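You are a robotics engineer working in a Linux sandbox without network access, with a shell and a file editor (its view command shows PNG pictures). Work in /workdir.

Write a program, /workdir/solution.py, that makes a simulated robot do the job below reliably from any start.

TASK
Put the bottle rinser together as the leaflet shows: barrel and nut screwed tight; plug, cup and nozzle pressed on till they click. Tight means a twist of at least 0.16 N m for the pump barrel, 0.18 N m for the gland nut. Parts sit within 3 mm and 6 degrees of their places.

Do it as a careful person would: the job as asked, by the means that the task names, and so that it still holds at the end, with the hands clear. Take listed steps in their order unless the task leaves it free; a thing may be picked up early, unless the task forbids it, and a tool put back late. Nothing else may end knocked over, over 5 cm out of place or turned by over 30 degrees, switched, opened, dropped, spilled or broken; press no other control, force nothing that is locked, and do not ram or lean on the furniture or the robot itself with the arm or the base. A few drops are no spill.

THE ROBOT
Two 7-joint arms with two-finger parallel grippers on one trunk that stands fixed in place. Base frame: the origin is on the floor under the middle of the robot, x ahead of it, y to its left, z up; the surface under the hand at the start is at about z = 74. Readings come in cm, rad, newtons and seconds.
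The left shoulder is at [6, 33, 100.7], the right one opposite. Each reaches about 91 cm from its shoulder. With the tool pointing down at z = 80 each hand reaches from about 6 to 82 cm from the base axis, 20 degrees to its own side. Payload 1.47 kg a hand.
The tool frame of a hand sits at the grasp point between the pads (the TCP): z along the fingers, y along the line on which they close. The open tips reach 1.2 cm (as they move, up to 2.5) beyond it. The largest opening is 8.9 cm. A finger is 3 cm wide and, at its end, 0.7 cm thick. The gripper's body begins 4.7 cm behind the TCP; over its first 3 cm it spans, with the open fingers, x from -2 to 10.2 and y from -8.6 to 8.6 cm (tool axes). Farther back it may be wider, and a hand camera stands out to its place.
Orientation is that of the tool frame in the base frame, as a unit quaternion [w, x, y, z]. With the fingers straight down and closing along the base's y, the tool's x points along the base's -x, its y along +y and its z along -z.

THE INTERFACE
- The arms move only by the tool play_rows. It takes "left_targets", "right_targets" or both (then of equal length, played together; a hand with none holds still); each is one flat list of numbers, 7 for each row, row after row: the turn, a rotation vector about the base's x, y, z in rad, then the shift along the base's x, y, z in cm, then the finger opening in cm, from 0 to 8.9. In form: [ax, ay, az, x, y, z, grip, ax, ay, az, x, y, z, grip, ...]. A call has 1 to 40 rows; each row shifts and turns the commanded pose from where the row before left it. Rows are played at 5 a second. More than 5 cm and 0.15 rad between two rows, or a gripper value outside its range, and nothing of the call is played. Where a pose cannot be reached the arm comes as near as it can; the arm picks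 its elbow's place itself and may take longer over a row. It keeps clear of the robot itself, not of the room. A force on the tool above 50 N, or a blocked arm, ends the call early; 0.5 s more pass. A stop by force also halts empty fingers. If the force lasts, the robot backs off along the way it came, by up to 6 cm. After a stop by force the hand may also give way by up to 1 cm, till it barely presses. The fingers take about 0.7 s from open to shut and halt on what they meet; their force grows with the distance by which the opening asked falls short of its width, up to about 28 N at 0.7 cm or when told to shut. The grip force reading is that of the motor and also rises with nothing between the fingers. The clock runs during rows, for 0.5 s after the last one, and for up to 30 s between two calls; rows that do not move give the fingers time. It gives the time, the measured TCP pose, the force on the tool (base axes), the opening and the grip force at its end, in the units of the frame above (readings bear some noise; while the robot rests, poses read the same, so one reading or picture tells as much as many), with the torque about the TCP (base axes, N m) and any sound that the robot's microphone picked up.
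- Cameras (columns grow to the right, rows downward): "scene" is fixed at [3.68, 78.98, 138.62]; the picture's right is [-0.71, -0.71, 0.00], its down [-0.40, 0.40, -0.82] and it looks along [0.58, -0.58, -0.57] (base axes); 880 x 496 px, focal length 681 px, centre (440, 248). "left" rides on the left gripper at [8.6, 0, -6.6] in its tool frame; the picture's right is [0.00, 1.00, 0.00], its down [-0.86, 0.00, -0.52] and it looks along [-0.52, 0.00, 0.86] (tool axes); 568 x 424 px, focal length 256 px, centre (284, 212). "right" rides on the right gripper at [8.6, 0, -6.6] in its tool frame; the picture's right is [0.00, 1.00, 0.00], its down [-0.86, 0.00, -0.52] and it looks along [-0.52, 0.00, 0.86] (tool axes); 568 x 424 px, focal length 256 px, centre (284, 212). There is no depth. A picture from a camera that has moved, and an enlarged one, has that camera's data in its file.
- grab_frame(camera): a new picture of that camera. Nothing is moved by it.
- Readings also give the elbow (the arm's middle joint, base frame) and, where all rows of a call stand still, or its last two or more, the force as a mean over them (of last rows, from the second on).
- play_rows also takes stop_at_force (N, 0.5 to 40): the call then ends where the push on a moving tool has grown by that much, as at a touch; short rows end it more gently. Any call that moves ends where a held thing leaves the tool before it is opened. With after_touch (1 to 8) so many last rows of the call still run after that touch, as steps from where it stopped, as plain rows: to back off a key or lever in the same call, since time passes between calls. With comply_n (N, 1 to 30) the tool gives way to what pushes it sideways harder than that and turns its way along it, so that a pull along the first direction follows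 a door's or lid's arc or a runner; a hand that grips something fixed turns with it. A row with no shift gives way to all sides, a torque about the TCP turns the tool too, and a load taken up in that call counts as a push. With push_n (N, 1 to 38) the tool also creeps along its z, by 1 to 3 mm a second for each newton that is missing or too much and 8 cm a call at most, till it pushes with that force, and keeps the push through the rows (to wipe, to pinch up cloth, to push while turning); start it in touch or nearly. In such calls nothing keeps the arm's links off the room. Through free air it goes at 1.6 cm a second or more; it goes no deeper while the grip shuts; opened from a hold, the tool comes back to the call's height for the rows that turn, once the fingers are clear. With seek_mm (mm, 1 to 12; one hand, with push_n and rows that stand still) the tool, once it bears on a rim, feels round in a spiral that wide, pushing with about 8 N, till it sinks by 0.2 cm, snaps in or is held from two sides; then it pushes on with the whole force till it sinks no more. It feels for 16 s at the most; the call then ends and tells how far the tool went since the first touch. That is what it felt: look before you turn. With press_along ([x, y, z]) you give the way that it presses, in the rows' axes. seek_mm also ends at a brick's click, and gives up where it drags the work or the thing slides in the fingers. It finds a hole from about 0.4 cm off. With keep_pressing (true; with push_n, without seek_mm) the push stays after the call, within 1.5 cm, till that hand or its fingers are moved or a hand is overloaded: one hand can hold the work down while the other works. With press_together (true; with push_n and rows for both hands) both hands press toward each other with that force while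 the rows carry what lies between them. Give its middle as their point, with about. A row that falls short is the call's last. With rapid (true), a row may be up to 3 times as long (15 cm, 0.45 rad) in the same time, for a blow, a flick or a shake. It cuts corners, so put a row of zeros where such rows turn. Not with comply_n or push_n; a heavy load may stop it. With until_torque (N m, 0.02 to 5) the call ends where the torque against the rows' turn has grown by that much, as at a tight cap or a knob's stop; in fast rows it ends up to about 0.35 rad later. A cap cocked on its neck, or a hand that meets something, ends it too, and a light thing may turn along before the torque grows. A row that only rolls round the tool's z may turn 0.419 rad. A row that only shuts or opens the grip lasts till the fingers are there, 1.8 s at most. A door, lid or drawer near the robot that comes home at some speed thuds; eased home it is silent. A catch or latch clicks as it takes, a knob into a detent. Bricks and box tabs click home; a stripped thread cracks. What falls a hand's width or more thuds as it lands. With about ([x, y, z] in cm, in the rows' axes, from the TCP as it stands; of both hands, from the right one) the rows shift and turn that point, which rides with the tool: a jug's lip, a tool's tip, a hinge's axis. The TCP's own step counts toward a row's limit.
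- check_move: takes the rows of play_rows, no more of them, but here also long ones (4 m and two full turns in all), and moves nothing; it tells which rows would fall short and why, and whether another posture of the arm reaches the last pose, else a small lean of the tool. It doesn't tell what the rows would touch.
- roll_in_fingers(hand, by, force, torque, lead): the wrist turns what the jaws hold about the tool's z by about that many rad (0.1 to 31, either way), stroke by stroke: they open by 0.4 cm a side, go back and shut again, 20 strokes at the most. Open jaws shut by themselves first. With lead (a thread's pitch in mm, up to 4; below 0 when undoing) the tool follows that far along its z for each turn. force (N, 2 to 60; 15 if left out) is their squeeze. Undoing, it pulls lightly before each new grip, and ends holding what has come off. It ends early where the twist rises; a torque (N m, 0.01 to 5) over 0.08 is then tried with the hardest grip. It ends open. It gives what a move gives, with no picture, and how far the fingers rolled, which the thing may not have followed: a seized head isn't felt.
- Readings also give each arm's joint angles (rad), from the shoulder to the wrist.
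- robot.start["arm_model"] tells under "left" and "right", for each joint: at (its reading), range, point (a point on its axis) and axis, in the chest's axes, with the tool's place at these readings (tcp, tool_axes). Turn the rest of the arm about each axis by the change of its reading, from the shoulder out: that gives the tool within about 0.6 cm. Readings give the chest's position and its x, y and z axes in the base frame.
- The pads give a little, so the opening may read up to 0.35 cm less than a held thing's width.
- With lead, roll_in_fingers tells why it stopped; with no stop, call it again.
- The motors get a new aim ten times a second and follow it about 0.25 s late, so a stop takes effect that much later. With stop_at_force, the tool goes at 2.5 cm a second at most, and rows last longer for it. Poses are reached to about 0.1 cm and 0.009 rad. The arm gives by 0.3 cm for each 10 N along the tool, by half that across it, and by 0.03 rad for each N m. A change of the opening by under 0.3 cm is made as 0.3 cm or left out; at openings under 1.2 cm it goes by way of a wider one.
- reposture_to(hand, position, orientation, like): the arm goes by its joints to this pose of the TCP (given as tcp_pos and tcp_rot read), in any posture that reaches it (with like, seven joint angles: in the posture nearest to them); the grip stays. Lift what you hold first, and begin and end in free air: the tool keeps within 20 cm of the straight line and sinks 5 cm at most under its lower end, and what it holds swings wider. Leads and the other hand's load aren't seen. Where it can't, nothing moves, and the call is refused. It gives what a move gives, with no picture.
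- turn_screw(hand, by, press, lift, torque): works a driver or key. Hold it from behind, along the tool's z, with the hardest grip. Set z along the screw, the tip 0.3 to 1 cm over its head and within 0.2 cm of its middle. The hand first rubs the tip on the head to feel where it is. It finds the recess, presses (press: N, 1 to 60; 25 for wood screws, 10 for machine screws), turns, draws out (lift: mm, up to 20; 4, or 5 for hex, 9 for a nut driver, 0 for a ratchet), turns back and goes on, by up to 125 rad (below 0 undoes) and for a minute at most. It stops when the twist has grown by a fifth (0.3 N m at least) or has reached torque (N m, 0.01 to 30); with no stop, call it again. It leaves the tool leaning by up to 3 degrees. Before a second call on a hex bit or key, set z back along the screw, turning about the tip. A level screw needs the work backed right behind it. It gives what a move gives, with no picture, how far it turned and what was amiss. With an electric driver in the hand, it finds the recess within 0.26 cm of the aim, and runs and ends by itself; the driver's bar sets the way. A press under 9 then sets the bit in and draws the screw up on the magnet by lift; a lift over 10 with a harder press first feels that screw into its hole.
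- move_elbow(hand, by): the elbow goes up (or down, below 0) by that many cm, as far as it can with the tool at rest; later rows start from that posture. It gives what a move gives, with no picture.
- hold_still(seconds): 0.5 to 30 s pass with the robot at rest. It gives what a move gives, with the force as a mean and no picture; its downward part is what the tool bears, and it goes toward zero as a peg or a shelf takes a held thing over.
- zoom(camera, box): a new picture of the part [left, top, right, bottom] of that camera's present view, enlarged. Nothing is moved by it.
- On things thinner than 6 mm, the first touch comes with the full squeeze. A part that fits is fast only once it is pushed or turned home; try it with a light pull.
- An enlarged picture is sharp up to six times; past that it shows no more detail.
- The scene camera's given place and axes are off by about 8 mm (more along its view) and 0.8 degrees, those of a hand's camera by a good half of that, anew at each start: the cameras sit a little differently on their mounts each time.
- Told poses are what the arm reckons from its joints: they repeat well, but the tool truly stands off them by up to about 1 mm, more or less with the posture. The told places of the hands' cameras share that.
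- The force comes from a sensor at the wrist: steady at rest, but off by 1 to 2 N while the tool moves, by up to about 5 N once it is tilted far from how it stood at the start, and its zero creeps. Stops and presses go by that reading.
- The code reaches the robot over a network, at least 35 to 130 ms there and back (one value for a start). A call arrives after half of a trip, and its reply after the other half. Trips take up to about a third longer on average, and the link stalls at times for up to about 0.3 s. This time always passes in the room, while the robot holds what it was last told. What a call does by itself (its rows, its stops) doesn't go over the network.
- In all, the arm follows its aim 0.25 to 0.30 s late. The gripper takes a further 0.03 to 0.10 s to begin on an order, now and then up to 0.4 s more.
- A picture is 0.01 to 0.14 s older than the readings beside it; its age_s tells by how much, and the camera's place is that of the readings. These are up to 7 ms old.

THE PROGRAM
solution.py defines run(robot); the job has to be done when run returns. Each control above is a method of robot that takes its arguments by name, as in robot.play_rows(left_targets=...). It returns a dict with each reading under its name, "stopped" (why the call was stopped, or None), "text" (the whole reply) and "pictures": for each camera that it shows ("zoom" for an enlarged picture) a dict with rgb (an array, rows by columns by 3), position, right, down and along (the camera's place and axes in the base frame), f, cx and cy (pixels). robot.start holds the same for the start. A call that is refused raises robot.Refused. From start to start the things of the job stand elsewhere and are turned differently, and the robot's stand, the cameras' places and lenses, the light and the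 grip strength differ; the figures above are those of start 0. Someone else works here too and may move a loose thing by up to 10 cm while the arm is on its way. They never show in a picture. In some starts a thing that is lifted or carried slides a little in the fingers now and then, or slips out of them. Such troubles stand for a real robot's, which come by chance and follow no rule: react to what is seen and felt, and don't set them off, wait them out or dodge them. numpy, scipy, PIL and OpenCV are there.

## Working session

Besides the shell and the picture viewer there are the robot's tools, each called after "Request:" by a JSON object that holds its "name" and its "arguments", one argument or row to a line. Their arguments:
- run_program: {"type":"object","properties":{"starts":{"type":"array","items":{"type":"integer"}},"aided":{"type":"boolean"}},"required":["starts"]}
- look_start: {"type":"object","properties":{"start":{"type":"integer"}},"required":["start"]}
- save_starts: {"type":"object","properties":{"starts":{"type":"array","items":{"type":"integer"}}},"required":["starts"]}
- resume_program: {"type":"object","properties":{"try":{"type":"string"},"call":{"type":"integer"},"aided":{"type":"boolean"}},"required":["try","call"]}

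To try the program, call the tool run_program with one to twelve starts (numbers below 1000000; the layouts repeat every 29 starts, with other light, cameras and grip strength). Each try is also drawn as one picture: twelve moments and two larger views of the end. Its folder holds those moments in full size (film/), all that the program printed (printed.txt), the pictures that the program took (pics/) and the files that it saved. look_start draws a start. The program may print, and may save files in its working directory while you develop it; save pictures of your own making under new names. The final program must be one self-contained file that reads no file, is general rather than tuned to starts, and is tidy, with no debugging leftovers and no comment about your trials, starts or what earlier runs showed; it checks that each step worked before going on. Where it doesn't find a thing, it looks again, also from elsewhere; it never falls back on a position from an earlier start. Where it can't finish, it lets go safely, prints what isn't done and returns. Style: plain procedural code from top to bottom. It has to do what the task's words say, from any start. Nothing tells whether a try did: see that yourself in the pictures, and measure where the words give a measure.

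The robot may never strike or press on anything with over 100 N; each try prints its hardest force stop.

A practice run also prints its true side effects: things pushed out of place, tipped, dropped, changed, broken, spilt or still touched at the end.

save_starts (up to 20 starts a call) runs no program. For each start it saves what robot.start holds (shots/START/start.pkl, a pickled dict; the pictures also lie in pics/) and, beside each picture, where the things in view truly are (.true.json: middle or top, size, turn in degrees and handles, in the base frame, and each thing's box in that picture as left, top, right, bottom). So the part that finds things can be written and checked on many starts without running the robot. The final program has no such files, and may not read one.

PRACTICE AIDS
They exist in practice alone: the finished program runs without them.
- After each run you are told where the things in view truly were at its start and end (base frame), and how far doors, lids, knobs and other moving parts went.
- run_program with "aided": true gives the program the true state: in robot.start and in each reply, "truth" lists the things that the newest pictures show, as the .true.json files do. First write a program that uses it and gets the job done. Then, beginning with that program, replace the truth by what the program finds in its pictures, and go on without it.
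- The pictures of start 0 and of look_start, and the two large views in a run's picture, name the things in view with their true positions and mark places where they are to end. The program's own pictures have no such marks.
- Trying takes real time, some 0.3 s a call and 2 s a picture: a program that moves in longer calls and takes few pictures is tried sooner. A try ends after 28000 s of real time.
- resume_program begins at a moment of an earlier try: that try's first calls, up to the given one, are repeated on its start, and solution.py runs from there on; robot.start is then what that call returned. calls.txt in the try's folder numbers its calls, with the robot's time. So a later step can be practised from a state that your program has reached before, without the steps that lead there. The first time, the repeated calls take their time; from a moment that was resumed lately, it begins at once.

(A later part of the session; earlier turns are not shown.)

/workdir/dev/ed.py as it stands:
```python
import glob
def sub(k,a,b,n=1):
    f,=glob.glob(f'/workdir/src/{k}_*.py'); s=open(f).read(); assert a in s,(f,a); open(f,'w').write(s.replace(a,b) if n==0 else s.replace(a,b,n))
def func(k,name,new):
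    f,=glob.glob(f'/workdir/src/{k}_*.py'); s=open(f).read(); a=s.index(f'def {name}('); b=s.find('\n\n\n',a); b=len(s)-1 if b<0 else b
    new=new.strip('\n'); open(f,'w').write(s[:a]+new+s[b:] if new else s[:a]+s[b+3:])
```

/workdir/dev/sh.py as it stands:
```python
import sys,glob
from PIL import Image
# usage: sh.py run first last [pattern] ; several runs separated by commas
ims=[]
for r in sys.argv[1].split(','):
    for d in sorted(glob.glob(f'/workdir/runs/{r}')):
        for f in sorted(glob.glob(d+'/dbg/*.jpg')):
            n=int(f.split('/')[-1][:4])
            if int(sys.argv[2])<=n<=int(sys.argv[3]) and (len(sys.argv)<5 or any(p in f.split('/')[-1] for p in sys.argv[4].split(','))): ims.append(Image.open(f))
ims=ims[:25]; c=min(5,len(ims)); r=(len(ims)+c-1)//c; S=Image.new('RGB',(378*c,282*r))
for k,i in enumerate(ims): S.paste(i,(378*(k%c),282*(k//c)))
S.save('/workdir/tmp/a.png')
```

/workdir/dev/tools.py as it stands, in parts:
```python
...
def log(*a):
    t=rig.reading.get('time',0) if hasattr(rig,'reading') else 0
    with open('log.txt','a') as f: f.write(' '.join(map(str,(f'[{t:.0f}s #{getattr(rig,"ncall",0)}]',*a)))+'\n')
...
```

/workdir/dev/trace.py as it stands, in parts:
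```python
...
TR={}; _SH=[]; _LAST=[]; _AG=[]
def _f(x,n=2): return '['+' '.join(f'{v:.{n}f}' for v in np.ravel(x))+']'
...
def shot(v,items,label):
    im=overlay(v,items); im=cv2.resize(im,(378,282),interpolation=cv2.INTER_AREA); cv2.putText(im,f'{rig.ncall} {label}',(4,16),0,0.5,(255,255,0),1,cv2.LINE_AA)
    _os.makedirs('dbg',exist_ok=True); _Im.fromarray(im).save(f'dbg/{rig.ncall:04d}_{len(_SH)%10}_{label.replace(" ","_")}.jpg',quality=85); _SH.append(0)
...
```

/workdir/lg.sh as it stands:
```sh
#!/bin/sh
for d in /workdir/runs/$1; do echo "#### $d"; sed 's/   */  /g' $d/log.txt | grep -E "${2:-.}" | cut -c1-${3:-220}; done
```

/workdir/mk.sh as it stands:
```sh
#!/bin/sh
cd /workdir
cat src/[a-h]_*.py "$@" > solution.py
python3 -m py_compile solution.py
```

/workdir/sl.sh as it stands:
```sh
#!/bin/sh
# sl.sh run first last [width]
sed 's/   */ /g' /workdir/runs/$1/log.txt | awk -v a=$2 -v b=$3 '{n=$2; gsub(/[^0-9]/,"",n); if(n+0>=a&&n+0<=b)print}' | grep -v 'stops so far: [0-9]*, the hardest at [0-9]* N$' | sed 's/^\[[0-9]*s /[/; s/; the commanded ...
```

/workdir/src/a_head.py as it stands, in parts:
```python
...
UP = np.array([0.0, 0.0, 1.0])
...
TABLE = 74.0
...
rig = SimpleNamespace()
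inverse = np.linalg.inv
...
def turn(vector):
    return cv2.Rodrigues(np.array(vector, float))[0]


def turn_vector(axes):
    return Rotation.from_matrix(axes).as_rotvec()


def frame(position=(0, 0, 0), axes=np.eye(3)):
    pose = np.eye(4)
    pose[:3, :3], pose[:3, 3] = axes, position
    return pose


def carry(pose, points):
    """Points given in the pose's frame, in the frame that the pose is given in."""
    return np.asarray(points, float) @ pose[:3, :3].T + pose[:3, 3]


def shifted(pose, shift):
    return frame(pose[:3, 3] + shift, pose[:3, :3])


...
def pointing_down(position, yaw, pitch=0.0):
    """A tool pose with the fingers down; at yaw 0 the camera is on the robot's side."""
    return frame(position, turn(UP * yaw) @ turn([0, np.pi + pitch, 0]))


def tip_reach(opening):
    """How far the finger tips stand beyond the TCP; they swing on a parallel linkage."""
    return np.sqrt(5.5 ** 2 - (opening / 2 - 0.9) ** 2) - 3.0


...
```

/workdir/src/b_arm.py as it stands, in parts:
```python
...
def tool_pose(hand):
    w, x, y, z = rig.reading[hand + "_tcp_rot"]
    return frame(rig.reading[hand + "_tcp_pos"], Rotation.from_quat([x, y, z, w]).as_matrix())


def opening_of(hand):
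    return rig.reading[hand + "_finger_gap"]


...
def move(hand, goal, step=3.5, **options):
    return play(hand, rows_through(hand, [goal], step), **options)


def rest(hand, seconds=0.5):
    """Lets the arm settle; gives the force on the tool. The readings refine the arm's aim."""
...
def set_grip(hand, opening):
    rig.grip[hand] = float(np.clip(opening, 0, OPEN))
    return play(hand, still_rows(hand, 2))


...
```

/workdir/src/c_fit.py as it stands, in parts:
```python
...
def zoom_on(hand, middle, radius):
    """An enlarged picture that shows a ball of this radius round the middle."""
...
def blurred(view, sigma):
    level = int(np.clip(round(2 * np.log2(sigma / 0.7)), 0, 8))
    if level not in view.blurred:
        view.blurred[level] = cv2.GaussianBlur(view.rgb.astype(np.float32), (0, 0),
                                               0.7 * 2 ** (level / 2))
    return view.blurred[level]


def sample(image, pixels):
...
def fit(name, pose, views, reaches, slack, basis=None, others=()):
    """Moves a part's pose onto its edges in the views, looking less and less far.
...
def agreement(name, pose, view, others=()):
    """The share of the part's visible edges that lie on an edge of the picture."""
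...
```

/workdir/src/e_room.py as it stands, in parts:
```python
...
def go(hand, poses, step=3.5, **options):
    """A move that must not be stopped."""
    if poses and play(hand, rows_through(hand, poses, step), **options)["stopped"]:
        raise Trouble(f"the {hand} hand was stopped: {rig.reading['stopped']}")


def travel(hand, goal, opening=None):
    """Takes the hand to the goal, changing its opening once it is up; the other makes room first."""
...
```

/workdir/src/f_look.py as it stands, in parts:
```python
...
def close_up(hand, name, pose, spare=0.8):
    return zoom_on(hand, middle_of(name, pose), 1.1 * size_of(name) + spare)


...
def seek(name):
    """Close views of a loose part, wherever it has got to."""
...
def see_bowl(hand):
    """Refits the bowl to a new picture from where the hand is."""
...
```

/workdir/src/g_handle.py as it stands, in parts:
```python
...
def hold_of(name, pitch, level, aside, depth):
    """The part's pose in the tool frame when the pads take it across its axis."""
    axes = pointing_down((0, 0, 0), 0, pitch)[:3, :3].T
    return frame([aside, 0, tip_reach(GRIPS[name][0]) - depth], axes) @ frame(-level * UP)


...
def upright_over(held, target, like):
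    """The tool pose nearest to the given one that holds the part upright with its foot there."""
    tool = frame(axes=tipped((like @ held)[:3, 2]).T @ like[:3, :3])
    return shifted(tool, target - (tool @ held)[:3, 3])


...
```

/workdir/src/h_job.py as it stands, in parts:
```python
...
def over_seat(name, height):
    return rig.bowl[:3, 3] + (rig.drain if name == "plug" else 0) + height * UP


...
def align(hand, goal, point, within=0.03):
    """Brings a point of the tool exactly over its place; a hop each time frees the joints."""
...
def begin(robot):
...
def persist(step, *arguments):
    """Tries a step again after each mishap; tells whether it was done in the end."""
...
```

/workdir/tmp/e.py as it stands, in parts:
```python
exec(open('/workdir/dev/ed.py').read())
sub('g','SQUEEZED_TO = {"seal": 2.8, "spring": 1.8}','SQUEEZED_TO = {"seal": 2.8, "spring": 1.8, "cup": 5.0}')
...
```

```bash
cd /workdir && ./lg.sh '034_start*' 'seal' 170 | head -150
```

```text
#### /workdir/runs/034_start1
[86s #59]  parts 37s bowl[68 14] barrel[72 -3] plug[59 -9] bush[60 -19] nut[62 -25] nozzle[58 -2] plunger[74 -9] spring[58 -14] grid[64 51] strainer[46 46] seal[51 36] cu
[172s #107]  parts 14s bowl[69 14] cup[73 -20] grid[64 51] bush[60 -19] barrel[72 -3] plug[59 -9] nozzle[58 -2] spring[58 -14] strainer[46 46] seal[51 36] plunger[73 -9] 
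[241s #156]  parts 14s bowl[68 14] cup[73 -20] barrel[72 -3] bush[60 -19] grid[64 51] nut[62 -25] nozzle[58 -2] plunger[73 -9] seal[51 36] plug[59 -9] spring[58 -14] stra
[497s #330] == lay_in_seal seal cpu 90
[510s #337]  look seal [50.59 35.63 75.00] t0.0 err[-0.01 0.03 0.05] tt0 scores [0.90]
[510s #337]  take seal left pitch -0.00 lean 0 roll 0 clear 0.60 [0.00 0.00 2.46]
[522s #347]  held seal gap 2.82 0.0 moved [0.00 0.00 0.00] 0.0deg agree [0.12 0.07 0.16 0.13 0.09 0.07 0.12]
[522s #347] !! the seal is not seen between the fingers
[552s #380]  parts 11s grid[64 51] barrel[72 -3] bush[60 -19] nozzle[58 -2] nut[62 -25] plunger[73 -9] seal[51 36] cup[73 -20] spring[58 -14] ball[66 -6] missing []
[575s #387]  look seal [50.60 35.57 75.00] t0.0 err[0.00 -0.03 0.05] tt0 scores [0.83]
[575s #387]  take seal left pitch -0.00 lean 0 roll 0 clear 0.60 [0.00 0.00 2.46]
[587s #397]  held seal gap 2.85 1.3 moved [0.20 -0.00 0.01] -1.4deg agree [0.67]
[594s #402]  held seal gap 2.82 0.0 moved [0.00 0.00 0.00] 0.0deg agree [0.13 0.11 0.15 0.12 0.11 0.10 0.11]
[594s #402] !! the seal is not seen between the fingers
[621s #435]  parts 9s grid[64 51] cup[73 -20] nozzle[58 -2] barrel[72 -3] bush[60 -19] spring[58 -14] plunger[74 -9] seal[50 35] nut[62 -25] ball[66 -6] missing []
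[642s #442]  look seal [50.43 35.07 74.94] t0.1 err[0.03 -0.03 -0.01] tt0 scores [0.87]
[642s #442]  take seal left pitch -0.00 lean 0 roll 0 clear 0.60 [0.00 0.00 2.46]
[654s #452]  held seal gap 2.75 0.0 moved [0.00 0.00 0.00] 0.0deg agree [0.10 0.07 0.13 0.11 0.09 0.08 0.12]
[654s #452] !! the seal is not seen between the fingers
[687s #486]  parts 11s grid[64 51] barrel[72 -3] cup[73 -20] nozzle[58 -2] bush[60 -19] nut[62 -25] plunger[73 -9] seal[50 35] spring[58 -14] ball[66 -6] missing []
[712s #493]  look seal [50.43 34.89 75.00] t0.0 err[0.03 -0.01 0.05] tt0 scores [0.91]
[712s #493]  take seal left pitch -0.00 lean 0 roll 0 clear 0.60 [0.00 0.00 2.46]
[724s #503]  held seal gap 2.75 0.1 moved [0.00 0.00 0.00] 0.0deg agree [0.11 0.09 0.16 0.11 0.09 0.08 0.13]
[724s #503] !! the seal is not seen between the fingers
[756s #536]  parts 11s barrel[72 -3] grid[64 51] nozzle[58 -2] nut[62 -25] bush[60 -19] plunger[73 -9] spring[58 -14] seal[50 35] cup[73 -20] ball[66 -6] missing []
[780s #543]  look seal [50.36 34.86 75.00] t0.0 err[0.06 -0.04 0.05] tt0 scores [0.89]
[780s #543]  take seal left pitch -0.00 lean 0 roll 0 clear 0.60 [0.00 0.00 2.46]
[792s #553]  held seal gap 2.82 0.1 moved [0.00 0.00 0.00] 0.0deg agree [0.12 0.10 0.15 0.13 0.11 0.13 0.13]
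[792s #553] !! the seal is not seen between the fingers
[824s #586]  parts 11s grid[64 51] nozzle[58 -2] cup[73 -20] barrel[72 -3] spring[58 -14] bush[60 -19] plunger[74 -9] seal[50 35] nut[62 -25] ball[66 -6] missing []
[847s #593]  look seal [50.26 34.74 75.00] t0.0 err[-0.04 0.04 0.05] tt0 scores [0.91]
[847s #593]  take seal left pitch -0.00 lean 0 roll 0 clear 0.60 [0.00 0.00 2.46]
[859s #603]  held seal gap 2.85 1.2 moved [-0.01 -0.02 0.01] -0.6deg agree [0.74]
[865s #608]  held seal gap 2.85 1.5 moved [-0.01 -0.00 0.01] 0.1deg agree [0.73]
[865s #610]  hover seal bowl moved [-0.03 0.01] 0.69 guide [-0.01 -0.00] 0.64
[877s #620]  put on seal [-0.01 -0.00 3.29] t0.0 F [0.1 -0.0 0.2]
[890s #631]  inspect seal [0.07 -0.04 1.42] t0.5 [0.79 0.83] true [0.1 0.0 1.3]
#### /workdir/runs/034_start10
[102s #58]  parts 14s bowl[62 7] strainer[45 36] grid[68 31] seal[53 27] bush[59 -17] nozzle[62 -22] cup[77 -29] plug[53 -19] nut[66 -32] spring[59 -9] plunger[74 -19] ba
[339s #222] == lay_in_seal seal cpu 55
[352s #229]  look seal [53.19 26.51 75.00] t0.0 err[-0.01 0.01 0.05] tt0 scores [0.87]
[352s #229]  take seal left pitch -0.00 lean 0 roll 0 clear 0.60 [0.00 0.00 2.46]
[390s #271]  parts 10s grid[68 32] spring[59 -9] cup[77 -29] bush[59 -17] nozzle[62 -22] nut[66 -32] plunger[74 -19] seal[53 26] barrel[77 -8] ball[60 -36] missing []
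[411s #278]  look seal [53.17 26.45 75.00] t0.0 err[-0.03 -0.05 0.05] tt0 scores [0.84]
[411s #278]  take seal left pitch -0.00 lean 0 roll 0 clear 0.60 [0.00 0.00 2.46]
[450s #320]  parts 11s grid[68 31] bush[59 -17] nozzle[62 -22] spring[59 -9] nut[66 -32] cup[77 -29] plunger[73 -19] barrel[77 -8] seal[53 26] ball[60 -35] missing []
[475s #327]  look seal [53.15 26.41 75.00] t0.0 err[0.05 0.01 0.05] tt0 scores [0.86]
[475s #327]  take seal left pitch -0.00 lean 0 roll 0 clear 0.60 [0.00 0.00 2.46]
[514s #369]  parts 10s grid[68 31] bush[59 -17] nozzle[62 -22] cup[77 -29] barrel[77 -8] spring[59 -9] nut[66 -32] plunger[74 -19] seal[53 26] ball[60 -35] missing []
[538s #376]  look seal [53.07 26.43 75.00] t0.0 err[-0.03 0.03 0.05] tt0 scores [0.85]
[538s #376]  take seal left pitch -0.00 lean 0 roll 0 clear 0.60 [0.00 0.00 2.46]
[577s #418]  parts 9s grid[68 31] cup[77 -29] bush[59 -17] nozzle[62 -22] plunger[74 -19] nut[66 -32] seal[53 26] barrel[77 -8] spring[59 -9] ball[60 -35] missing []
[598s #425]  look seal [53.06 26.48 75.00] t0.0 err[-0.04 -0.02 0.05] tt0 scores [0.86]
[598s #425]  take seal left pitch -0.00 lean 0 roll 0 clear 0.60 [0.00 0.00 2.46]
[638s #466]  parts 10s grid[68 31] bush[59 -17] nozzle[62 -22] nut[66 -32] plunger[74 -19] spring[59 -9] barrel[77 -8] seal[53 27] cup[77 -29] ball[60 -35] missing []
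[661s #473]  look seal [53.09 26.53 75.00] t0.0 err[-0.01 -0.07 0.05] tt0 scores [0.82]
[661s #473]  take seal left pitch -0.00 lean 0 roll -0 clear 0.60 [0.00 0.00 2.46]
[679s #485] !! Not fitted: seal, barrel, ball, spring, plunger, bush, nut, grid, cup, nozzle
#### /workdir/runs/034_start11
[83s #57]  parts 16s bowl[71 19] seal[64 38] nut[56 -24] nozzle[68 -20] cup[80 -3] strainer[53 52] plug[62 -2] barrel[63 8] bush[69 -5] grid[73 53] plunger[78 -9] spring[
[358s #228] == lay_in_seal seal cpu 60
[368s #234]  look seal [64.37 37.83 75.00] t0.0 err[-0.03 0.13 0.05] tt0 scores [0.86]
[368s #234]  take seal left pitch -0.00 lean 0 roll -0 clear 0.60 [0.00 0.00 2.46]
[380s #244]  held seal gap 2.81 1.5 moved [0.18 0.00 0.02] -1.3deg agree [0.67]
[387s #249]  held seal gap 2.81 1.5 moved [0.13 0.01 0.06] -0.8deg agree [0.59]
[387s #251]  hover seal bowl moved [-0.02 0.00] 0.64 guide [-0.01 0.02] 0.53
[407s #269]  put on seal [0.00 -0.05 3.35] t0.1 F [-0.5 0.3 0.8]
[417s #280]  inspect seal [-0.07 0.08 2.73] t36.6 [0.76 0.77] true [-0.2 0.2 2.7]
[440s #299]  inspect seal [0.06 -0.08 1.42] t0.1 [0.73 0.68] true [0.1 -0.1 1.3]
#### /workdir/runs/034_start12
[86s #58]  parts 33s bowl[56 18] grid[68 49] cup[78 -18] barrel[73 -4] nut[61 -19] bush[66 -6] nozzle[51 -17] plug[55 -5] strainer[48 53] plunger[73 -9] seal[55 32] sprin
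[356s #233] == lay_in_seal seal cpu 55
[364s #239]  look seal [55.23 32.52 75.00] t0.0 err[-0.07 0.02 0.05] tt0 scores [0.87]
[364s #239]  take seal left pitch -0.00 lean 0 roll 0 clear 0.60 [0.00 0.00 2.46]
[376s #249]  held seal gap 2.83 1.3 moved [0.10 0.01 0.06] -0.6deg agree [0.64]
[382s #254]  held seal gap 2.83 2.2 moved [0.00 0.00 -0.00] 0.0deg agree [0.61]
[382s #256]  hover seal bowl moved [-0.02 -0.01] 0.65 guide [0.00 0.01] 0.49
[392s #264]  put on seal [-0.01 0.01 3.29] t0.2 F [0.6 -0.3 0.7]
[401s #275]  inspect seal [-0.05 0.10 2.69] t34.3 [0.75 0.70] true [-0.1 0.3 2.7]
[425s #292]  inspect seal [0.07 -0.01 1.34] t0.6 [0.72 0.67] true [0.1 0.0 1.3]
#### /workdir/runs/034_start2
[102s #58]  parts 15s bowl[64 7] grid[64 29] strainer[43 37] seal[51 28] cup[67 -27] spring[61 -21] plug[47 -17] bush[53 -36] barrel[69 -8] nozzle[65 -36] nut[54 -28] plu
[473s #287] == lay_in_seal seal cpu 60
[487s #294]  look seal [51.24 28.08 75.00] t0.0 err[-0.06 -0.02 0.05] tt0 scores [0.83]
[487s #294]  take seal left pitch -0.00 lean 0 roll 0 clear 0.60 [0.00 0.00 2.46]
[500s #305]  held seal gap 2.83 1.2 moved [0.12 -0.02 -0.03] -0.7deg agree [0.66]
[508s #310]  held seal gap 2.76 0.0 moved [0.00 0.00 0.00] 0.0deg agree [0.09 0.07 0.09 0.10 0.09 0.06 0.08]
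[508s #310] !! the seal is not seen between the fingers
[543s #343]  parts 11s bush[53 -36] barrel[69 -8] nut[54 -28] plunger[74 -19] nozzle[65 -36] seal[51 28] grid[64 29] cup[67 -27] spring[61 -21] ball[56 -11] missing []
[571s #350]  look seal [51.19 28.51 75.00] t0.0 err[-0.01 0.01 0.05] tt0 scores [0.84]
[571s #350]  take seal left pitch -0.00 lean 0 roll -0 clear 0.60 [0.00 0.00 2.46]
[586s #361]  held seal gap 2.83 1.1 moved [0.06 -0.03 0.05] -0.6deg agree [0.70]
[593s #366]  held seal gap 2.83 1.8 moved [-0.01 0.00 0.00] -0.0deg agree [0.63]
[593s #368]  hover seal bowl moved [0.00 0.09] 0.63 guide [-0.02 0.01] 0.56
[602s #374]  put on seal [-0.01 -0.03 3.31] t0.2 F [0.0 0.2 -0.3]
[615s #385]  inspect seal [-0.03 -0.04 2.72] t30.1 [0.72 0.73] true [-0.1 -0.1 2.7]
[638s #402]  inspect seal [0.06 0.09 1.39] t0.5 [0.73 0.56] true [0.1 0.1 1.3]
#### /workdir/runs/034_start3
[89s #58]  parts 15s bowl[65 12] grid[68 36] strainer[49 38] bush[64 -3] seal[56 48] plunger[74 -14] plug[56 -5] spring[51 -30] nut[58 -27] barrel[81 3] nozzle[54 -11] cu
[446s #302]  parts 12s grid[68 36] seal[56 48] bush[64 -3] nut[59 -28] nozzle[53 -11] spring[51 -30] plunger[77 -17]!5.2 barrel[80 3]!1.0 plug[73 41]!47.3 cup[80 -22] bal
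[522s #354]  parts 12s grid[68 36] seal[56 48] plunger[73 -14] bush[64 -3] nut[58 -27] nozzle[54 -11] spring[51 -30] cup[81 -23] barrel[81 3] plug[75 34]!44.7 ball[65 -17
[633s #401] !! Not fitted: plug, seal, barrel, ball, spring, plunger, bush, nut, grid, cup, nozzle
#### /workdir/runs/034_start4
[83s #58]  parts 15s bowl[55 4] grid[68 32] nut[57 -27] bush[59 -9] seal[50 27] nozzle[54 -16] spring[51 -20] strainer[48 44] plug[62 -15] plunger[73 -20] barrel[76 -8] c
[358s #228] == lay_in_seal seal cpu 57
[372s #235]  look seal [50.45 27.07 75.06] t0.2 err[0.05 -0.03 0.11] tt0 scores [0.74]
[372s #235]  take seal left pitch -0.00 lean 0 roll 0 clear 0.60 [0.00 0.00 2.46]
[383s #245]  held seal gap 2.84 1.7 moved [0.01 0.01 0.03] -0.3deg agree [0.65]
[389s #250]  held seal gap 2.84 0.8 moved [-0.01 0.01 -0.00] 0.2deg agree [0.55]
[389s #252]  hover seal bowl moved [-0.13 0.01] 0.56 guide [-0.01 0.01] 0.44
[394s #256]  put on seal [0.01 -0.02 3.38] t0.2 F [0.4 -0.2 -0.0]
[406s #267]  inspect seal [0.02 0.02 2.69] t29.2 [0.63 0.68] true [0.1 0.1 2.7]
[427s #284]  inspect seal [-0.04 -0.01 2.71] t33.0 [0.39 0.35] true [0.1 0.1 2.5]
[453s #303]  inspect seal [-0.05 -0.05 2.57] t32.4 [0.33 0.32] true [0.0 0.0 2.3]
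[476s #318]  inspect seal [-0.04 -0.06 2.56] t31.9 [0.37 0.31] true [0.0 0.0 2.3]
[488s #324] !! the seal doesn't lie flat round the boss
[500s #333]  look seal None scores [0.35]
[527s #364]  parts 9s cup[74 -31] bush[59 -9] nozzle[54 -16] nut[57 -27] spring[51 -20] grid[69 32] plunger[73 -20] barrel[76 -8] seal[74 -30]!49.5 ball[50 -26] missing [
[563s #376]  look seal None scores [0.12]
[573s #382]  look seal None scores [0.38]
[604s #414]  parts 9s grid[69 32] spring[51 -20] bush[59 -9] cup[74 -31] barrel[76 -8] nut[57 -27] nozzle[54 -16] plunger[73 -20] seal[40 -6]!7.9 ball[50 -26] missing []
[634s #426]  look seal None scores [0.23 0.17 0.14]
[644s #432]  look seal None scores []
[674s #464]  parts 10s grid[69 32] bush[59 -9] spring[51 -20] nut[57 -27] nozzle[54 -16] plunger[74 -20] barrel[76 -8] cup[75 -31] seal[40 -5]!7.9 ball[50 -26] missing []
[703s #476]  look seal None scores [0.47]
[710s #482]  look seal None scores [0.38]
[718s #488]  look seal None scores [0.35]
[718s #488] !! the seal is nowhere to be seen
[724s #491] !! Not fitted: seal, barrel, ball, spring, plunger, bush, nut, grid, cup, nozzle
#### /workdir/runs/034_start5
[107s #60]  parts 15s bowl[65 18] cup[69 1] grid[68 43] strainer[47 55] bush[61 -9] plunger[74 -9] seal[56 40] nut[64 -17] barrel[52 10] spring[59 -2] nozzle[64 -24] plug
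[357s #229] == lay_in_seal seal cpu 58
[370s #236]  look seal [55.54 40.10 75.00] t0.0 err[0.04 0.00 0.05] tt0 scores [0.86]
[370s #236]  take seal left pitch -0.00 lean 0 roll -0 clear 0.60 [0.00 0.00 2.46]
[382s #247]  held seal gap 2.8 1.1 moved [0.12 -0.00 -0.02] -0.4deg agree [0.54]
[389s #252]  held seal gap 2.76 0.1 moved [0.00 0.00 0.00] 0.0deg agree [0.07 0.06 0.06 0.08 0.07 0.06 0.09]
[389s #252] !! the seal is not seen between the fingers
[417s #285]  parts 10s cup[69 1] nut[64 -17] barrel[52 10] spring[59 -2] nozzle[64 -24] grid[69 43] seal[55 40] plunger[74 -9] bush[61 -9] ball[44 -55]!42.2 missing []
[439s #292]  look seal [55.50 40.03 75.00] t0.0 err[-0.00 0.03 0.05] tt0 scores [0.87]
[439s #292]  take seal left pitch -0.00 lean 0 roll 0 clear 0.60 [0.00 0.00 2.46]
[452s #303]  held seal gap 2.83 1.7 moved [-0.02 0.00 0.04] -0.4deg agree [0.65]
[459s #308]  held seal gap 2.83 1.6 moved [-0.00 0.01 0.01] 0.1deg agree [0.59]
[459s #310]  hover seal bowl moved [-0.03 -0.03] 0.70 guide [0.01 -0.00] 0.55
[471s #320]  put on seal [0.01 -0.04 3.33] t0.2 F [-0.1 0.2 0.3]
[481s #331]  inspect seal [-0.00 -0.02 2.65] t28.2 [0.75 0.81] true [0.0 -0.1 2.7]
[502s #348]  inspect seal [0.04 0.09 1.45] t0.4 [0.71 0.74] true [0.1 0.1 1.3]
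#### /workdir/runs/034_start6
[89s #60]  parts 14s bowl[72 8] bush[69 -15] nozzle[60 -23] spring[59 -15] cup[76 -29] plug[63 -27] grid[71 36] seal[68 21] strainer[55 41] nut[55 -9] barrel[66 -3] plung
[351s #228] == lay_in_seal seal cpu 53
```

```bash
cd /workdir && ./sl.sh 034_start10 229 245; ./sl.sh 034_start1 337 350; grep -n '==' runs/034_start{4,10,1,12}/log.txt | head -30; python3 dev/sh.py '034_start1,034_start11,034_start5' 230 640 held_seal
```

```text
[#229] look seal [53.19 26.51 75.00] t0.0 err[-0.01 0.01 0.05] tt0 scores [0.87]
[#229] take seal left pitch -0.00 lean 0 roll 0 clear 0.60 [0.00 0.00 2.46]
[#238]  left {} [53.18 26.56 79.85]  4 the held thing left the tool
[#238] !! the left hand was stopped:  4 the held thing left the tool

[#337] look seal [50.59 35.63 75.00] t0.0 err[-0.01 0.03 0.05] tt0 scores [0.90]
[#337] take seal left pitch -0.00 lean 0 roll 0 clear 0.60 [0.00 0.00 2.46]
[#338] posture left [1.9 -0.6 -1.9 2.3 -0.8 0.8 0.6] planned [-0.1 0.2 0.0 2.3 0.0 0.6 -0.0] off [0.00 0.00 -0.01 -0.08 -0.00 -0.04]
[#347] held seal gap 2.82 0.0 moved [0.00 0.00 0.00] 0.0deg agree [0.12 0.07 0.16 0.13 0.09 0.07 0.12]
[#347] !! the seal is not seen between the fingers
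[#350] posture left [1.8 -0.8 -1.5 1.7 -0.8 1.6 -1.2] planned [-0.2 0.2 0.0 1.8 -0.0 1.2 -1.8] off [-0.00 0.01 0.00 -0.04 0.09 -0.04]

runs/034_start4/log.txt:1:[0s #0] == get_ready cpu 0
runs/034_start4/log.txt:10:[83s #58] == set_up_bowl bowl cpu 21
runs/034_start4/log.txt:22:[233s #127] == lay_in strainer cpu 53
runs/034_start4/log.txt:32:[290s #171] == press_on plug cpu 55
runs/034_start4/log.txt:44:[358s #228] == lay_in_seal seal cpu 57
runs/034_start4/log.txt:76:[720s #490] == park right cpu 97
runs/034_start10/log.txt:1:[0s #0] == get_ready cpu 0
runs/034_start10/log.txt:10:[102s #58] == set_up_bowl bowl cpu 40
runs/034_start10/log.txt:22:[224s #127] == lay_in strainer cpu 52
runs/034_start10/log.txt:31:[275s #169] == press_on plug cpu 54
runs/034_start10/log.txt:44:[339s #222] == lay_in_seal seal cpu 55
runs/034_start10/log.txt:77:[675s #484] == park left cpu 111
runs/034_start1/log.txt:1:[0s #0] == get_ready cpu 0
runs/034_start1/log.txt:10:[86s #59] == set_up_bowl bowl cpu 44
runs/034_start1/log.txt:35:[366s #226] == lay_in strainer cpu 87
runs/034_start1/log.txt:47:[423s #270] == press_on plug cpu 89
runs/034_start1/log.txt:60:[497s #330] == lay_in_seal seal cpu 90
runs/034_start1/log.txt:135:[890s #631] == screw_on barrel cpu 150
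runs/034_start1/log.txt:159:[1141s #787] == drop_in ball cpu 155
runs/034_start1/log.txt:170:[1182s #821] == drop_in spring cpu 156
runs/034_start1/log.txt:178:[1233s #861] == lay_in plunger cpu 157
runs/034_start1/log.txt:187:[1291s #905] == lay_in bush cpu 158
runs/034_start1/log.txt:196:[1347s #948] == screw_on nut cpu 160
runs/034_start1/log.txt:224:[1633s #1147] == lay_in grid cpu 163
runs/034_start1/log.txt:233:[1704s #1193] == press_on cup cpu 165
runs/034_start1/log.txt:274:[1931s #1379] == park right cpu 173
runs/034_start12/log.txt:1:[0s #0] == get_ready cpu 1
runs/034_start12/log.txt:9:[86s #58] == set_up_bowl bowl cpu 40
runs/034_start12/log.txt:24:[227s #127] == lay_in strainer cpu 52
runs/034_start12/log.txt:36:[294s #179] == press_on plug cpu 54
```

View /workdir/tmp/a.png

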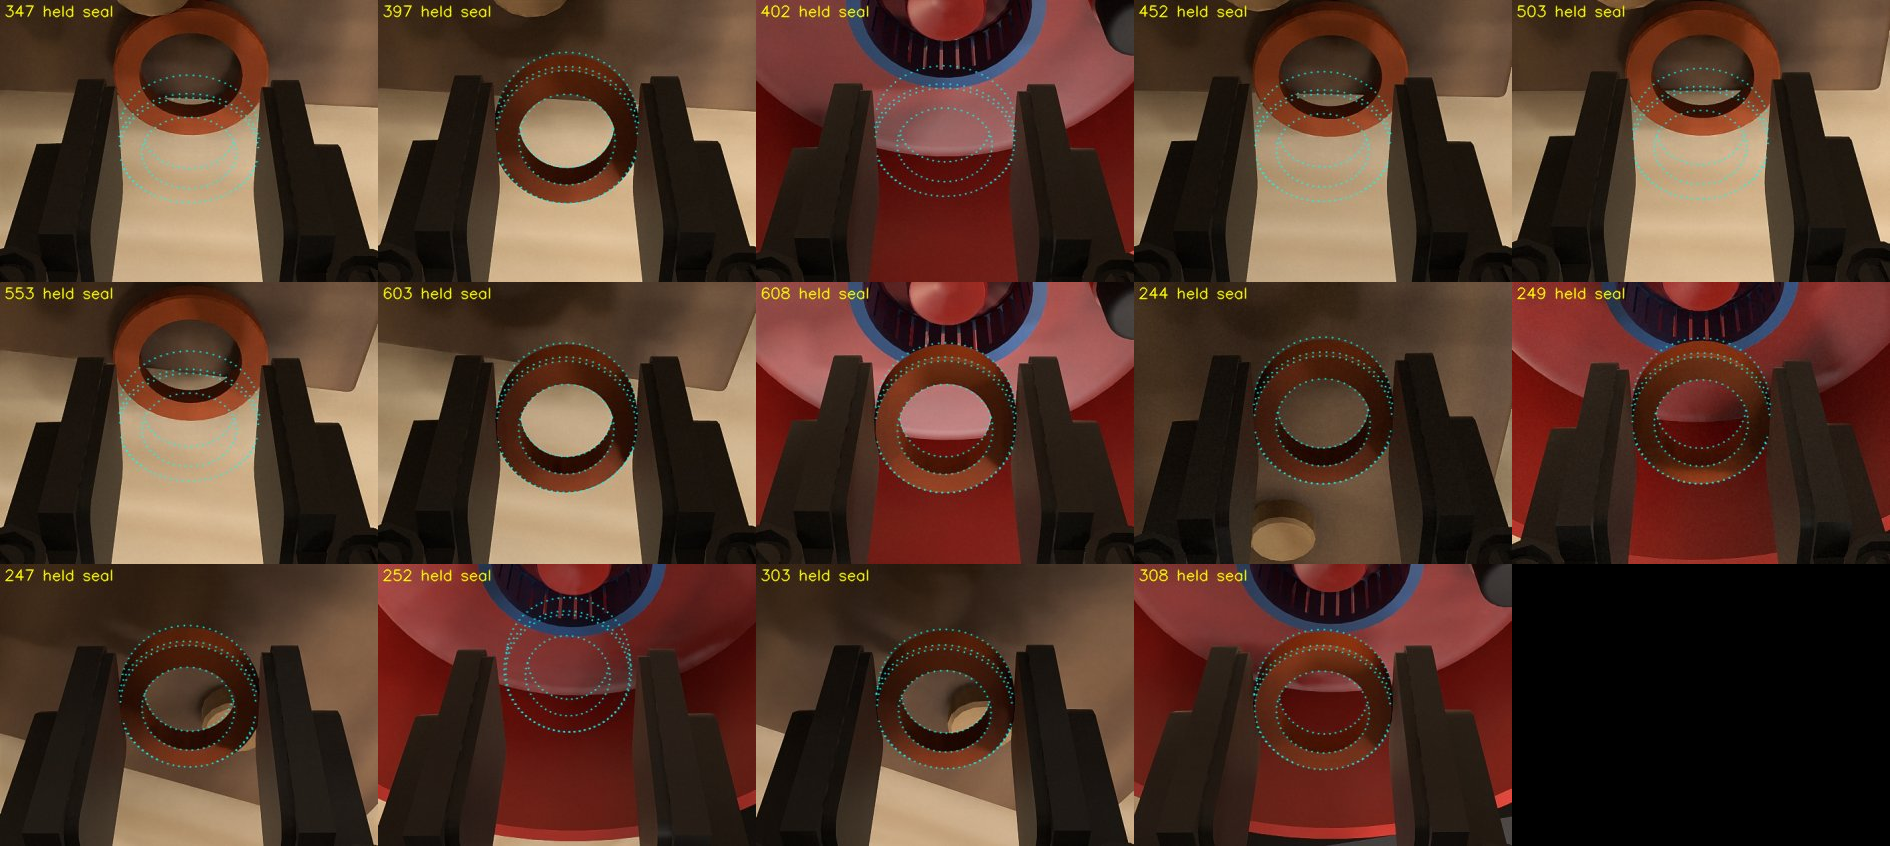

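```bash
cd /workdir && cat > dev/x3.py <<'EOF'

def _truth(hand,n='seal',at=None):
    v=zoom_on(hand,at if at is not None else carry(tool_pose(hand),[0,0,2.3]),3.5); t=TR[n]; return v,np.array(t['centre']),t['tilt']
def _grab(hand,c,floor,yaw,squeeze,tipz,wide=4.5):
    tool=pointing_down([c[0],c[1],floor+tip_reach(squeeze)+tipz],yaw)
    rig.grip[hand]=wide; go(hand,[shifted(tool,UP*3)]*2); align(hand,shifted(tool,UP*2.2),[0,0,2.3],0.06); f0=rest(hand)
    go(hand,[shifted(rig.aim[hand],UP*(tool-rig.aim[hand])[2,3])],0.5); f1=rest(hand)
    r=set_grip(hand,squeeze); f2=rest(hand)
    return f'z{tool_pose(hand)[2,3]-floor-tip_reach(squeeze):.2f} Fz {f1[2]-f0[2]:.1f} {f2[2]-f0[2]:.1f} gap {opening_of(hand)} ff {rig.reading[hand+"_finger_force"]}'
def _inhand(hand):
    v,c,t=_truth(hand); l=carry(inverse(tool_pose(hand)),c); return l,t,v
def run(robot):
  try:
    begin(robot); persist(get_ready); persist(set_up_bowl,'bowl')
    seek('seal'); hand='left'; home=rig.loose['seal'][:3,3].copy(); del rig.loose['seal']; rng=np.random.default_rng(int(abs(home[0])*100))
    yaw=0.3; c=home.copy()
    travel(hand,pointing_down(c+8*UP,yaw),5)
    P=[(s,z) for s in (2.8,3.0,3.15,3.3,3.42) for z in (0.1,-0.08)]
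    for k in list(rng.permutation(len(P)))+list(rng.permutation(len(P))):
        s,z=P[k]; go(hand,[pointing_down([c[0],c[1],82],yaw)]); rest(hand); _,c,t=_truth(hand)
        if t>5 or abs(c[2]-75.25)>0.15: log('A seal astray',c,t); break
        m=_grab(hand,c,75,yaw,s,z); p0=rig.aim[hand]
        r=move(hand,shifted(p0,2.5*UP),0.7); rest(hand); l1,t1,v=_inhand(hand); l2=t2=None
        if l1[2]<3:
            p1=rig.aim[hand]
            for g in (shifted(p1,2*UP)@frame(axes=turn(UP*1.0)),shifted(p1,[-1.5,1.5,1]),p1): move(hand,g,3)
            rest(hand); l2,t2,v=_inhand(hand)
        log('A',s,z,m,'lift',_f(l1,1),t1,'shake',_f(l2,1) if l2 is not None else None,t2,rig.reading[hand+'_finger_force'])
        go(hand,[shifted(p0,0.1*UP)],0.7); set_grip(hand,4.6); go(hand,[shifted(p0,3*UP)])
    go(hand,[pointing_down([c[0],c[1],82],yaw)]); rest(hand); _,c,t=_truth(hand)
    for _ in range(4):
        _grab(hand,c,c[2]-0.25,yaw,3.2,-0.05); move(hand,shifted(rig.aim[hand],2.5*UP),0.7); rest(hand); l,t,v=_inhand(hand)
        if l[2]<3: break
        _,c,t=_truth(hand)
    yaw=0.6
    travel(hand,pointing_down(over_seat('seal',10),yaw)); rest(hand)
    # squeeze, tip height at the grasp, height of the tips over the boss at the release, way of opening
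    Q=[(3.2,-0.05,0.15,'fast'),(3.2,-0.05,0.03,'slow'),(3.3,0.15,0.03,'fast'),(3.3,0.15,0.03,'slow'),(3.42,0.15,0.03,'fast'),(3.42,0.2,0.03,'slow'),(3.2,-0.05,0.5,'fast'),(3.35,-0.05,0.03,'slow')]
    q=Q[0]
    for k in np.concatenate([rng.permutation(len(Q)) for _ in range(3)]):
        rest(hand); squash=np.diag([1,opening_of(hand)/3.6,1,1]); held=hold_of('seal',0,0.25,0,0.22-max(q[1],0))
        view=close_up(hand,'seal',tool_pose(hand)@held)
        pose=fit('seal',view.tool@squash@held,[view],(0.2,0.1,0.05,0.03),(0.3,0.05,0.2,0.005,0.08,1e-4),view.tool@frame([0,0,2])); ag=agreement('seal',pose,view)
        h=inverse(squash)@inverse(view.tool)@pose
        if ag>0.3:
            rig.held[hand]='seal',frame(h[:3,3],turn(turn_vector(h[:3,:3]))); see_bowl(hand); held=rig.held[hand][1]; rig.held[hand]=None
            goal=upright_over(held,over_seat('seal',3.6),rig.aim[hand]); goal=shifted(goal,UP*(TABLE+3.2+0.6+tip_reach(q[0])-goal[2,3]))
            go(hand,[goal],1.5); align(hand,goal,held[:3,3]); f0=rest(hand)
            go(hand,[shifted(rig.aim[hand],UP*(q[2]-0.6))],0.2); f1=rest(hand); v,c1,t1=_truth(hand); shot(v,[],f'low {q}')
            foot=(tool_pose(hand)@held)[:3,3]-rig.bowl[:3,3]
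            if q[3]=='slow':
                for g in (3.65,4.0,4.4): set_grip(hand,g)
            set_grip(hand,5.5); go(hand,[shifted(rig.aim[hand],4*UP)],1.5); rest(hand)
            v,c2,t2=_truth(hand,at=over_seat('seal',2)); shot(v,[],f'rel {q}')
            log('B',q,'held',_f(held[:3,3]),f'{ag:.2f} foot',_f(foot),'dF',_f(f1-f0,1),'before',_f(c1-rig.bowl[:3,3],1),t1,'after',_f(c2-rig.bowl[:3,3],1),t2)
        else: log('B',q,'not held',ag); set_grip(hand,5.5)
        for n in range(4):
            v,c2,t2=_truth(hand,at=over_seat('seal',2))
            if c2[2]<75.75: break
            tool=pointing_down(over_seat('seal',1.85+tip_reach(2.6)),yaw+0.8*(n%2)); rig.grip[hand]=2.6; go(hand,[shifted(tool,4*UP)]*3); move(hand,tool,0.4,stop_at_force=6); rest(hand); go(hand,[pointing_down(over_seat('seal',10),yaw)]); rest(hand)
            log('   pushed down',_truth(hand,at=over_seat('seal',2))[1:])
        q=Q[k]; m=_grab(hand,over_seat('seal',0),TABLE+1.35,yaw,q[0],q[1]); log('   grab',q,m)
        move(hand,shifted(rig.aim[hand],2.5*UP),0.5); go(hand,[pointing_down(over_seat('seal',10),yaw)])
  except Exception: log('CRASH',_tb.format_exc()); raise
  log('END')
EOF
python3 - <<'EOF'
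exec(open('/workdir/dev/ed.py').read())
sub('c','''    if level not in view.blurred:
        view.blurred[level] = cv2.GaussianBlur(view.rgb.astype(np.float32), (0, 0),
                                               0.7 * 2 ** (level / 2))
    return view.blurred[level]''','''    if level not in view.blurred:
        if len(view.blurred) > 2:
            del view.blurred[next(iter(view.blurred))]
        view.blurred[level] = cv2.GaussianBlur(view.rgb.astype(np.float32), (0, 0),
                                               0.7 * 2 ** (level / 2))
    return view.blurred[level]''')
EOF
./mk.sh dev/tools.py dev/trace.py dev/x3.py
```

```text
(no output)
```

Request:
{"name": "run_program", "arguments": {
  "starts": [4,10,12,5],
  "aided": true
}}

```text
start 4: the program ran to its end; ended at 957 s after 839 calls; force stops 0; side effects: none; picture: runs/035_start4/film.png
truly, at the start (base frame, cm): rinser bowl middle [55.1, 4.3, 77.0], turned -93.0 degrees; strainer ring middle [48.4, 43.9, 75.7], turned 147.0 degrees; seal ring middle [50.4, 27.1, 75.2], turned -151.0 degrees; valve ball middle [50.2, -26.1, 75.7], turned -141.0 degrees; spring middle [50.6, -19.9, 77.2], turned 161.0 degrees; plunger middle [73.3, -19.8, 79.7], turned 91.0 degrees; guide bush middle [59.1, -8.9, 76.1], turned -23.0 degrees; drip grid middle [68.5, 31.5, 76.2], turned 90.0 degrees; drain plug middle [61.4, -14.9, 76.2], turned 11.0 degrees; pump barrel middle [76.1, -7.9, 78.7], turned -120.0 degrees; gland nut middle [56.9, -27.4, 75.8], turned -88.0 degrees; bottle cup middle [74.5, -30.8, 76.8], turned 54.0 degrees; spray nozzle middle [54.3, -16.2, 76.3], turned -96.0 degrees; pump board middle [63.3, -19.9, 75.2], turned -89.0 degrees; grid board middle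 [64.0, 31.5, 74.8], turned -90.0 degrees; muslin middle [35.0, -63.3, 75.9], its own corners [[25.5, -67.3, 74.1], [29.8, -60.0, 74.1], [40.3, -60.8, 74.1], [34.4, -70.4, 74.2]], 23% lying open
truly, at the end (base frame, cm): rinser bowl middle [36.0, 0.9, 77.0], turned -94.0 degrees; strainer ring middle [48.5, 43.8, 75.7], turned 146.0 degrees; seal ring middle [49.6, 27.5, 75.2], turned -175.0 degrees; valve ball middle [50.2, -26.1, 75.7], turned -141.0 degrees; spring middle [50.6, -19.9, 77.2], turned 161.0 degrees; plunger middle [73.3, -19.8, 79.7], turned 91.0 degrees; guide bush middle [59.1, -8.9, 76.1], turned -23.0 degrees; drip grid middle [68.6, 31.5, 76.2], turned 90.0 degrees; drain plug middle [61.4, -14.9, 76.2], turned 11.0 degrees; pump barrel middle [76.1, -7.9, 78.7], turned -120.0 degrees; gland nut middle [56.9, -27.4, 75.8], turned -88.0 degrees; bottle cup middle [74.5, -30.8, 76.8], turned 54.0 degrees; spray nozzle middle [54.3, -16.2, 76.3], turned -96.0 degrees; muslin middle [35.0, -63.3, 75.9], its own corners [[25.5, -67.3, 74.1], [29.8, -60.0, 74.1], [40.3, -60.8, 74.1], [34.4, -70.4, 74.2]], 23% lying open; pump board middle [63.3, -19.9, 75.2], turned -89.0 degrees; blue glass cloth middle [52.6, -65.7, 76.0], its own corners [[52.3, -66.0, 74.1], [57.0, -54.0, 75.8], [57.8, -58.5, 77.1], [42.7, -71.3, 74.1]], 22% lying open
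the bowl is no longer where it was

start 10: the program ran to its end; ended at 973 s after 891 calls; force stops 0; side effects: none; picture: runs/035_start10/film.png
truly, at the start (base frame, cm): rinser bowl middle [62.5, 6.7, 77.0], turned 103.0 degrees; strainer ring middle [44.9, 36.3, 75.2], turned 151.0 degrees; seal ring middle [53.2, 26.5, 75.2], turned 90.0 degrees; valve ball middle [60.2, -35.5, 74.7], turned 160.0 degrees; spring middle [59.2, -9.4, 77.2], turned -67.0 degrees; plunger middle [73.5, -19.0, 79.7], turned 90.0 degrees; guide bush middle [58.7, -16.8, 76.1], turned -169.0 degrees; drip grid middle [68.5, 31.5, 76.2], turned 90.0 degrees; drain plug middle [52.7, -18.8, 76.3], turned -175.0 degrees; pump barrel middle [77.0, -8.4, 78.7], turned -175.0 degrees; gland nut middle [65.8, -32.2, 75.6], turned 129.0 degrees; bottle cup middle [77.2, -28.6, 76.8], turned -35.0 degrees; spray nozzle middle [62.4, -22.4, 76.3], turned -89.0 degrees; pump board middle [63.5, -19.0, 75.2], turned -90.0 degrees
truly, at the end (base frame, cm): rinser bowl middle [36.1, 1.0, 77.0], turned 103.0 degrees; strainer ring middle [44.9, 36.3, 75.2], turned 151.0 degrees; seal ring middle [53.0, 26.6, 75.2], turned 62.0 degrees; valve ball middle [60.2, -35.5, 74.7], turned 160.0 degrees; spring middle [59.2, -9.4, 77.2], turned -67.0 degrees; plunger middle [73.5, -19.0, 79.7], turned 90.0 degrees; guide bush middle [58.7, -16.8, 76.1], turned -169.0 degrees; drip grid middle [68.4, 31.5, 76.2], turned 90.0 degrees; drain plug middle [52.7, -18.8, 76.3], turned -175.0 degrees; pump barrel middle [77.0, -8.4, 78.7], turned -175.0 degrees; gland nut middle [65.8, -32.2, 75.6], turned 129.0 degrees; bottle cup middle [77.2, -28.6, 76.8], turned -35.0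 degrees; spray nozzle middle [62.4, -22.4, 76.3], turned -89.0 degrees; muslin middle [35.0, -63.3, 75.9], its own corners [[25.5, -67.3, 74.1], [29.8, -60.0, 74.1], [40.3, -60.8, 74.1], [34.4, -70.4, 74.2]], 23% lying open; pump board middle [63.5, -19.0, 75.2], turned -90.0 degrees; blue glass cloth middle [52.6, -65.7, 76.0], its own corners [[52.3, -66.0, 74.1], [57.0, -54.0, 75.8], [57.8, -58.5, 77.1], [42.7, -71.3, 74.1]], 22% lying open

start 12: the program ran to its end; ended at 1008 s after 902 calls; force stops 0; side effects: none; picture: runs/035_start12/film.png
truly, at the start (base frame, cm): rinser bowl middle [56.5, 17.7, 77.0], turned 179.0 degrees; strainer ring middle [48.5, 52.7, 75.8], turned 53.0 degrees; seal ring middle [55.3, 32.5, 75.2], turned -59.0 degrees; valve ball middle [59.4, -10.7, 75.7], turned 130.0 degrees; spring middle [47.0, -11.0, 75.0], turned -85.0 degrees; plunger middle [73.5, -9.0, 79.7], turned 90.0 degrees; guide bush middle [65.6, -6.1, 76.1], turned -17.0 degrees; drip grid middle [68.0, 48.9, 76.2], turned -95.0 degrees; drain plug middle [54.6, -5.1, 76.2], turned -60.0 degrees; pump barrel middle [72.7, -4.3, 78.7], turned -53.0 degrees; gland nut middle [61.2, -19.4, 75.8], turned -123.0 degrees; bottle cup middle [78.5, -18.2, 75.8], turned -44.0 degrees; spray nozzle middle [51.3, -16.7, 76.3], turned 86.0 degrees; pump board middle [63.5, -9.0, 75.2], turned -90.0 degrees; blue glass cloth middle [52.6, -55.7, 76.0], its own corners [[52.3, -56.0, 74.1], [57.0, -44.0, 75.8], [57.8, -48.5, 77.1], [42.7, -61.3, 74.1]], 22% lying open; muslin middle [35.0, -53.3, 75.9], its own corners [[25.5, -57.3, 74.1], [29.8, -50.0, 74.1], [40.3, -50.8, 74.1], [34.4, -60.4, 74.2]], 23% lying open
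truly, at the end (base frame, cm): rinser bowl middle [35.1, 8.9, 77.0], turned 179.0 degrees; strainer ring middle [48.6, 52.6, 75.8], turned 52.0 degrees; seal ring middle [54.4, 32.7, 75.2], turned -58.0 degrees; valve ball middle [59.4, -10.7, 75.7], turned 130.0 degrees; spring middle [47.0, -11.0, 75.0], turned -85.0 degrees; plunger middle [73.5, -9.0, 79.7], turned 90.0 degrees; guide bush middle [65.6, -6.1, 76.1], turned -17.0 degrees; drip grid middle [68.0, 48.9, 76.2], turned -95.0 degrees; drain plug middle [54.6, -5.1, 76.2], turned -60.0 degrees; pump barrel middle [72.7, -4.3, 78.7], turned -53.0 degrees; gland nut middle [61.2, -19.4, 75.8], turned -123.0 degrees; bottle cup middle [78.5, -18.2, 75.8], turned -44.0 degrees; spray nozzle middle [51.3, -16.7, 76.3], turned 86.0 degrees; muslin middle [35.0, -53.3, 75.9], its own corners [[25.5, -57.3, 74.1], [29.8, -50.0, 74.1], [40.3, -50.8, 74.1], [34.4, -60.4, 74.2]], 23% lying open; pump board middle [63.5, -9.0, 75.2], turned -90.0 degrees; blue glass cloth middle [52.6, -55.7, 76.0], its own corners [[52.3, -56.0, 74.1], [57.0, -44.0, 75.8], [57.8, -48.5, 77.1], [42.7, -61.3, 74.1]], 22% lying open

start 5: the program crashed; ended at 220 s after 136 calls; force stops 0; side effects: none; picture: runs/035_start5/film.png
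truly, at the start (base frame, cm): rinser bowl middle [64.8, 18.3, 77.0], turned -91.0 degrees; strainer ring middle [46.9, 55.0, 75.2], turned -173.0 degrees; seal ring middle [55.5, 40.1, 75.2], turned -140.0 degrees; valve ball middle [50.3, -13.2, 75.7], turned 136.0 degrees; spring middle [58.8, -2.0, 77.2], turned -148.0 degrees; plunger middle [74.1, -8.7, 79.7], turned 90.0 degrees; guide bush middle [61.2, -9.4, 76.1], turned -13.0 degrees; drip grid middle [68.5, 42.5, 76.2], turned 89.0 degrees; drain plug middle [55.1, -10.4, 76.2], turned -24.0 degrees; pump barrel middle [52.1, 9.8, 75.7], turned -179.0 degrees; gland nut middle [64.2, -17.2, 75.8], turned 90.0 degrees; bottle cup middle [68.9, 0.6, 76.8], turned 72.0 degrees; spray nozzle middle [63.8, -23.7, 75.3], turned -164.0 degrees; pump board middle [64.1, -8.7, 75.2], turned -90.0 degrees
truly, at the end (base frame, cm): rinser bowl middle [35.1, 1.0, 77.0], turned -91.0 degrees; strainer ring middle [46.9, 55.0, 75.2], turned -173.0 degrees; seal ring middle [55.5, 40.1, 75.2], turned -140.0 degrees; valve ball middle [50.3, -13.2, 75.7], turned 136.0 degrees; spring middle [58.8, -2.0, 77.2], turned -148.0 degrees; plunger middle [74.1, -8.7, 79.7], turned 90.0 degrees; guide bush middle [61.2, -9.4, 76.1], turned -13.0 degrees; drip grid middle [68.5, 42.5, 76.2], turned 89.0 degrees; drain plug middle [55.1, -10.4, 76.2], turned -24.0 degrees; pump barrel middle [52.1, 9.8, 75.7], turned -179.0 degrees; gland nut middle [64.2, -17.2, 75.8], turned 90.0 degrees; bottle cup middle [68.9, 0.6, 76.8], turned 72.0 degrees; spray nozzle middle [63.8, -23.7, 75.3], turned -164.0 degrees; grid board middle [64.0, 42.6, 74.8], turned -91.0 degrees; muslin middle [35.0, -53.3, 75.9], its own corners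 [[25.5, -57.3, 74.1], [29.8, -50.0, 74.1], [40.3, -50.8, 74.1], [34.4, -60.4, 74.2]], 23% lying open; blue glass cloth middle [52.6, -55.7, 76.0], its own corners [[52.3, -56.0, 74.1], [57.0, -44.0, 75.8], [57.8, -48.5, 77.1], [42.7, -61.3, 74.1]], 22% lying open
Traceback (most recent call last):
  File "solution.py", line 2116, in run
    travel(hand,pointing_down(c+8*UP,yaw),5)
    ~~~~~~^^^^^^^^^^^^^^^^^^^^^^^^^^^^^^^^^^
  File "solution.py", line 1999, in <lambda>
    f=globals()[name]; globals()[name]=lambda *a,**k:w(f,*a,**k)
                                                     ~^^^^^^^^^^
  File "solution.py", line 2016, in _
    f(hand,goal,*a); j=posture_for(hand,goal); d=joints_of(hand)-j; e=difference(tool_pose(hand),goal)
    ~^^^^^^^^^^^^^^
  File "solution.py", line 987, in travel
    raise Trouble(f"the {hand} hand can't reach a pose")
<run_path>.Trouble: the left hand can't reach a pose
```

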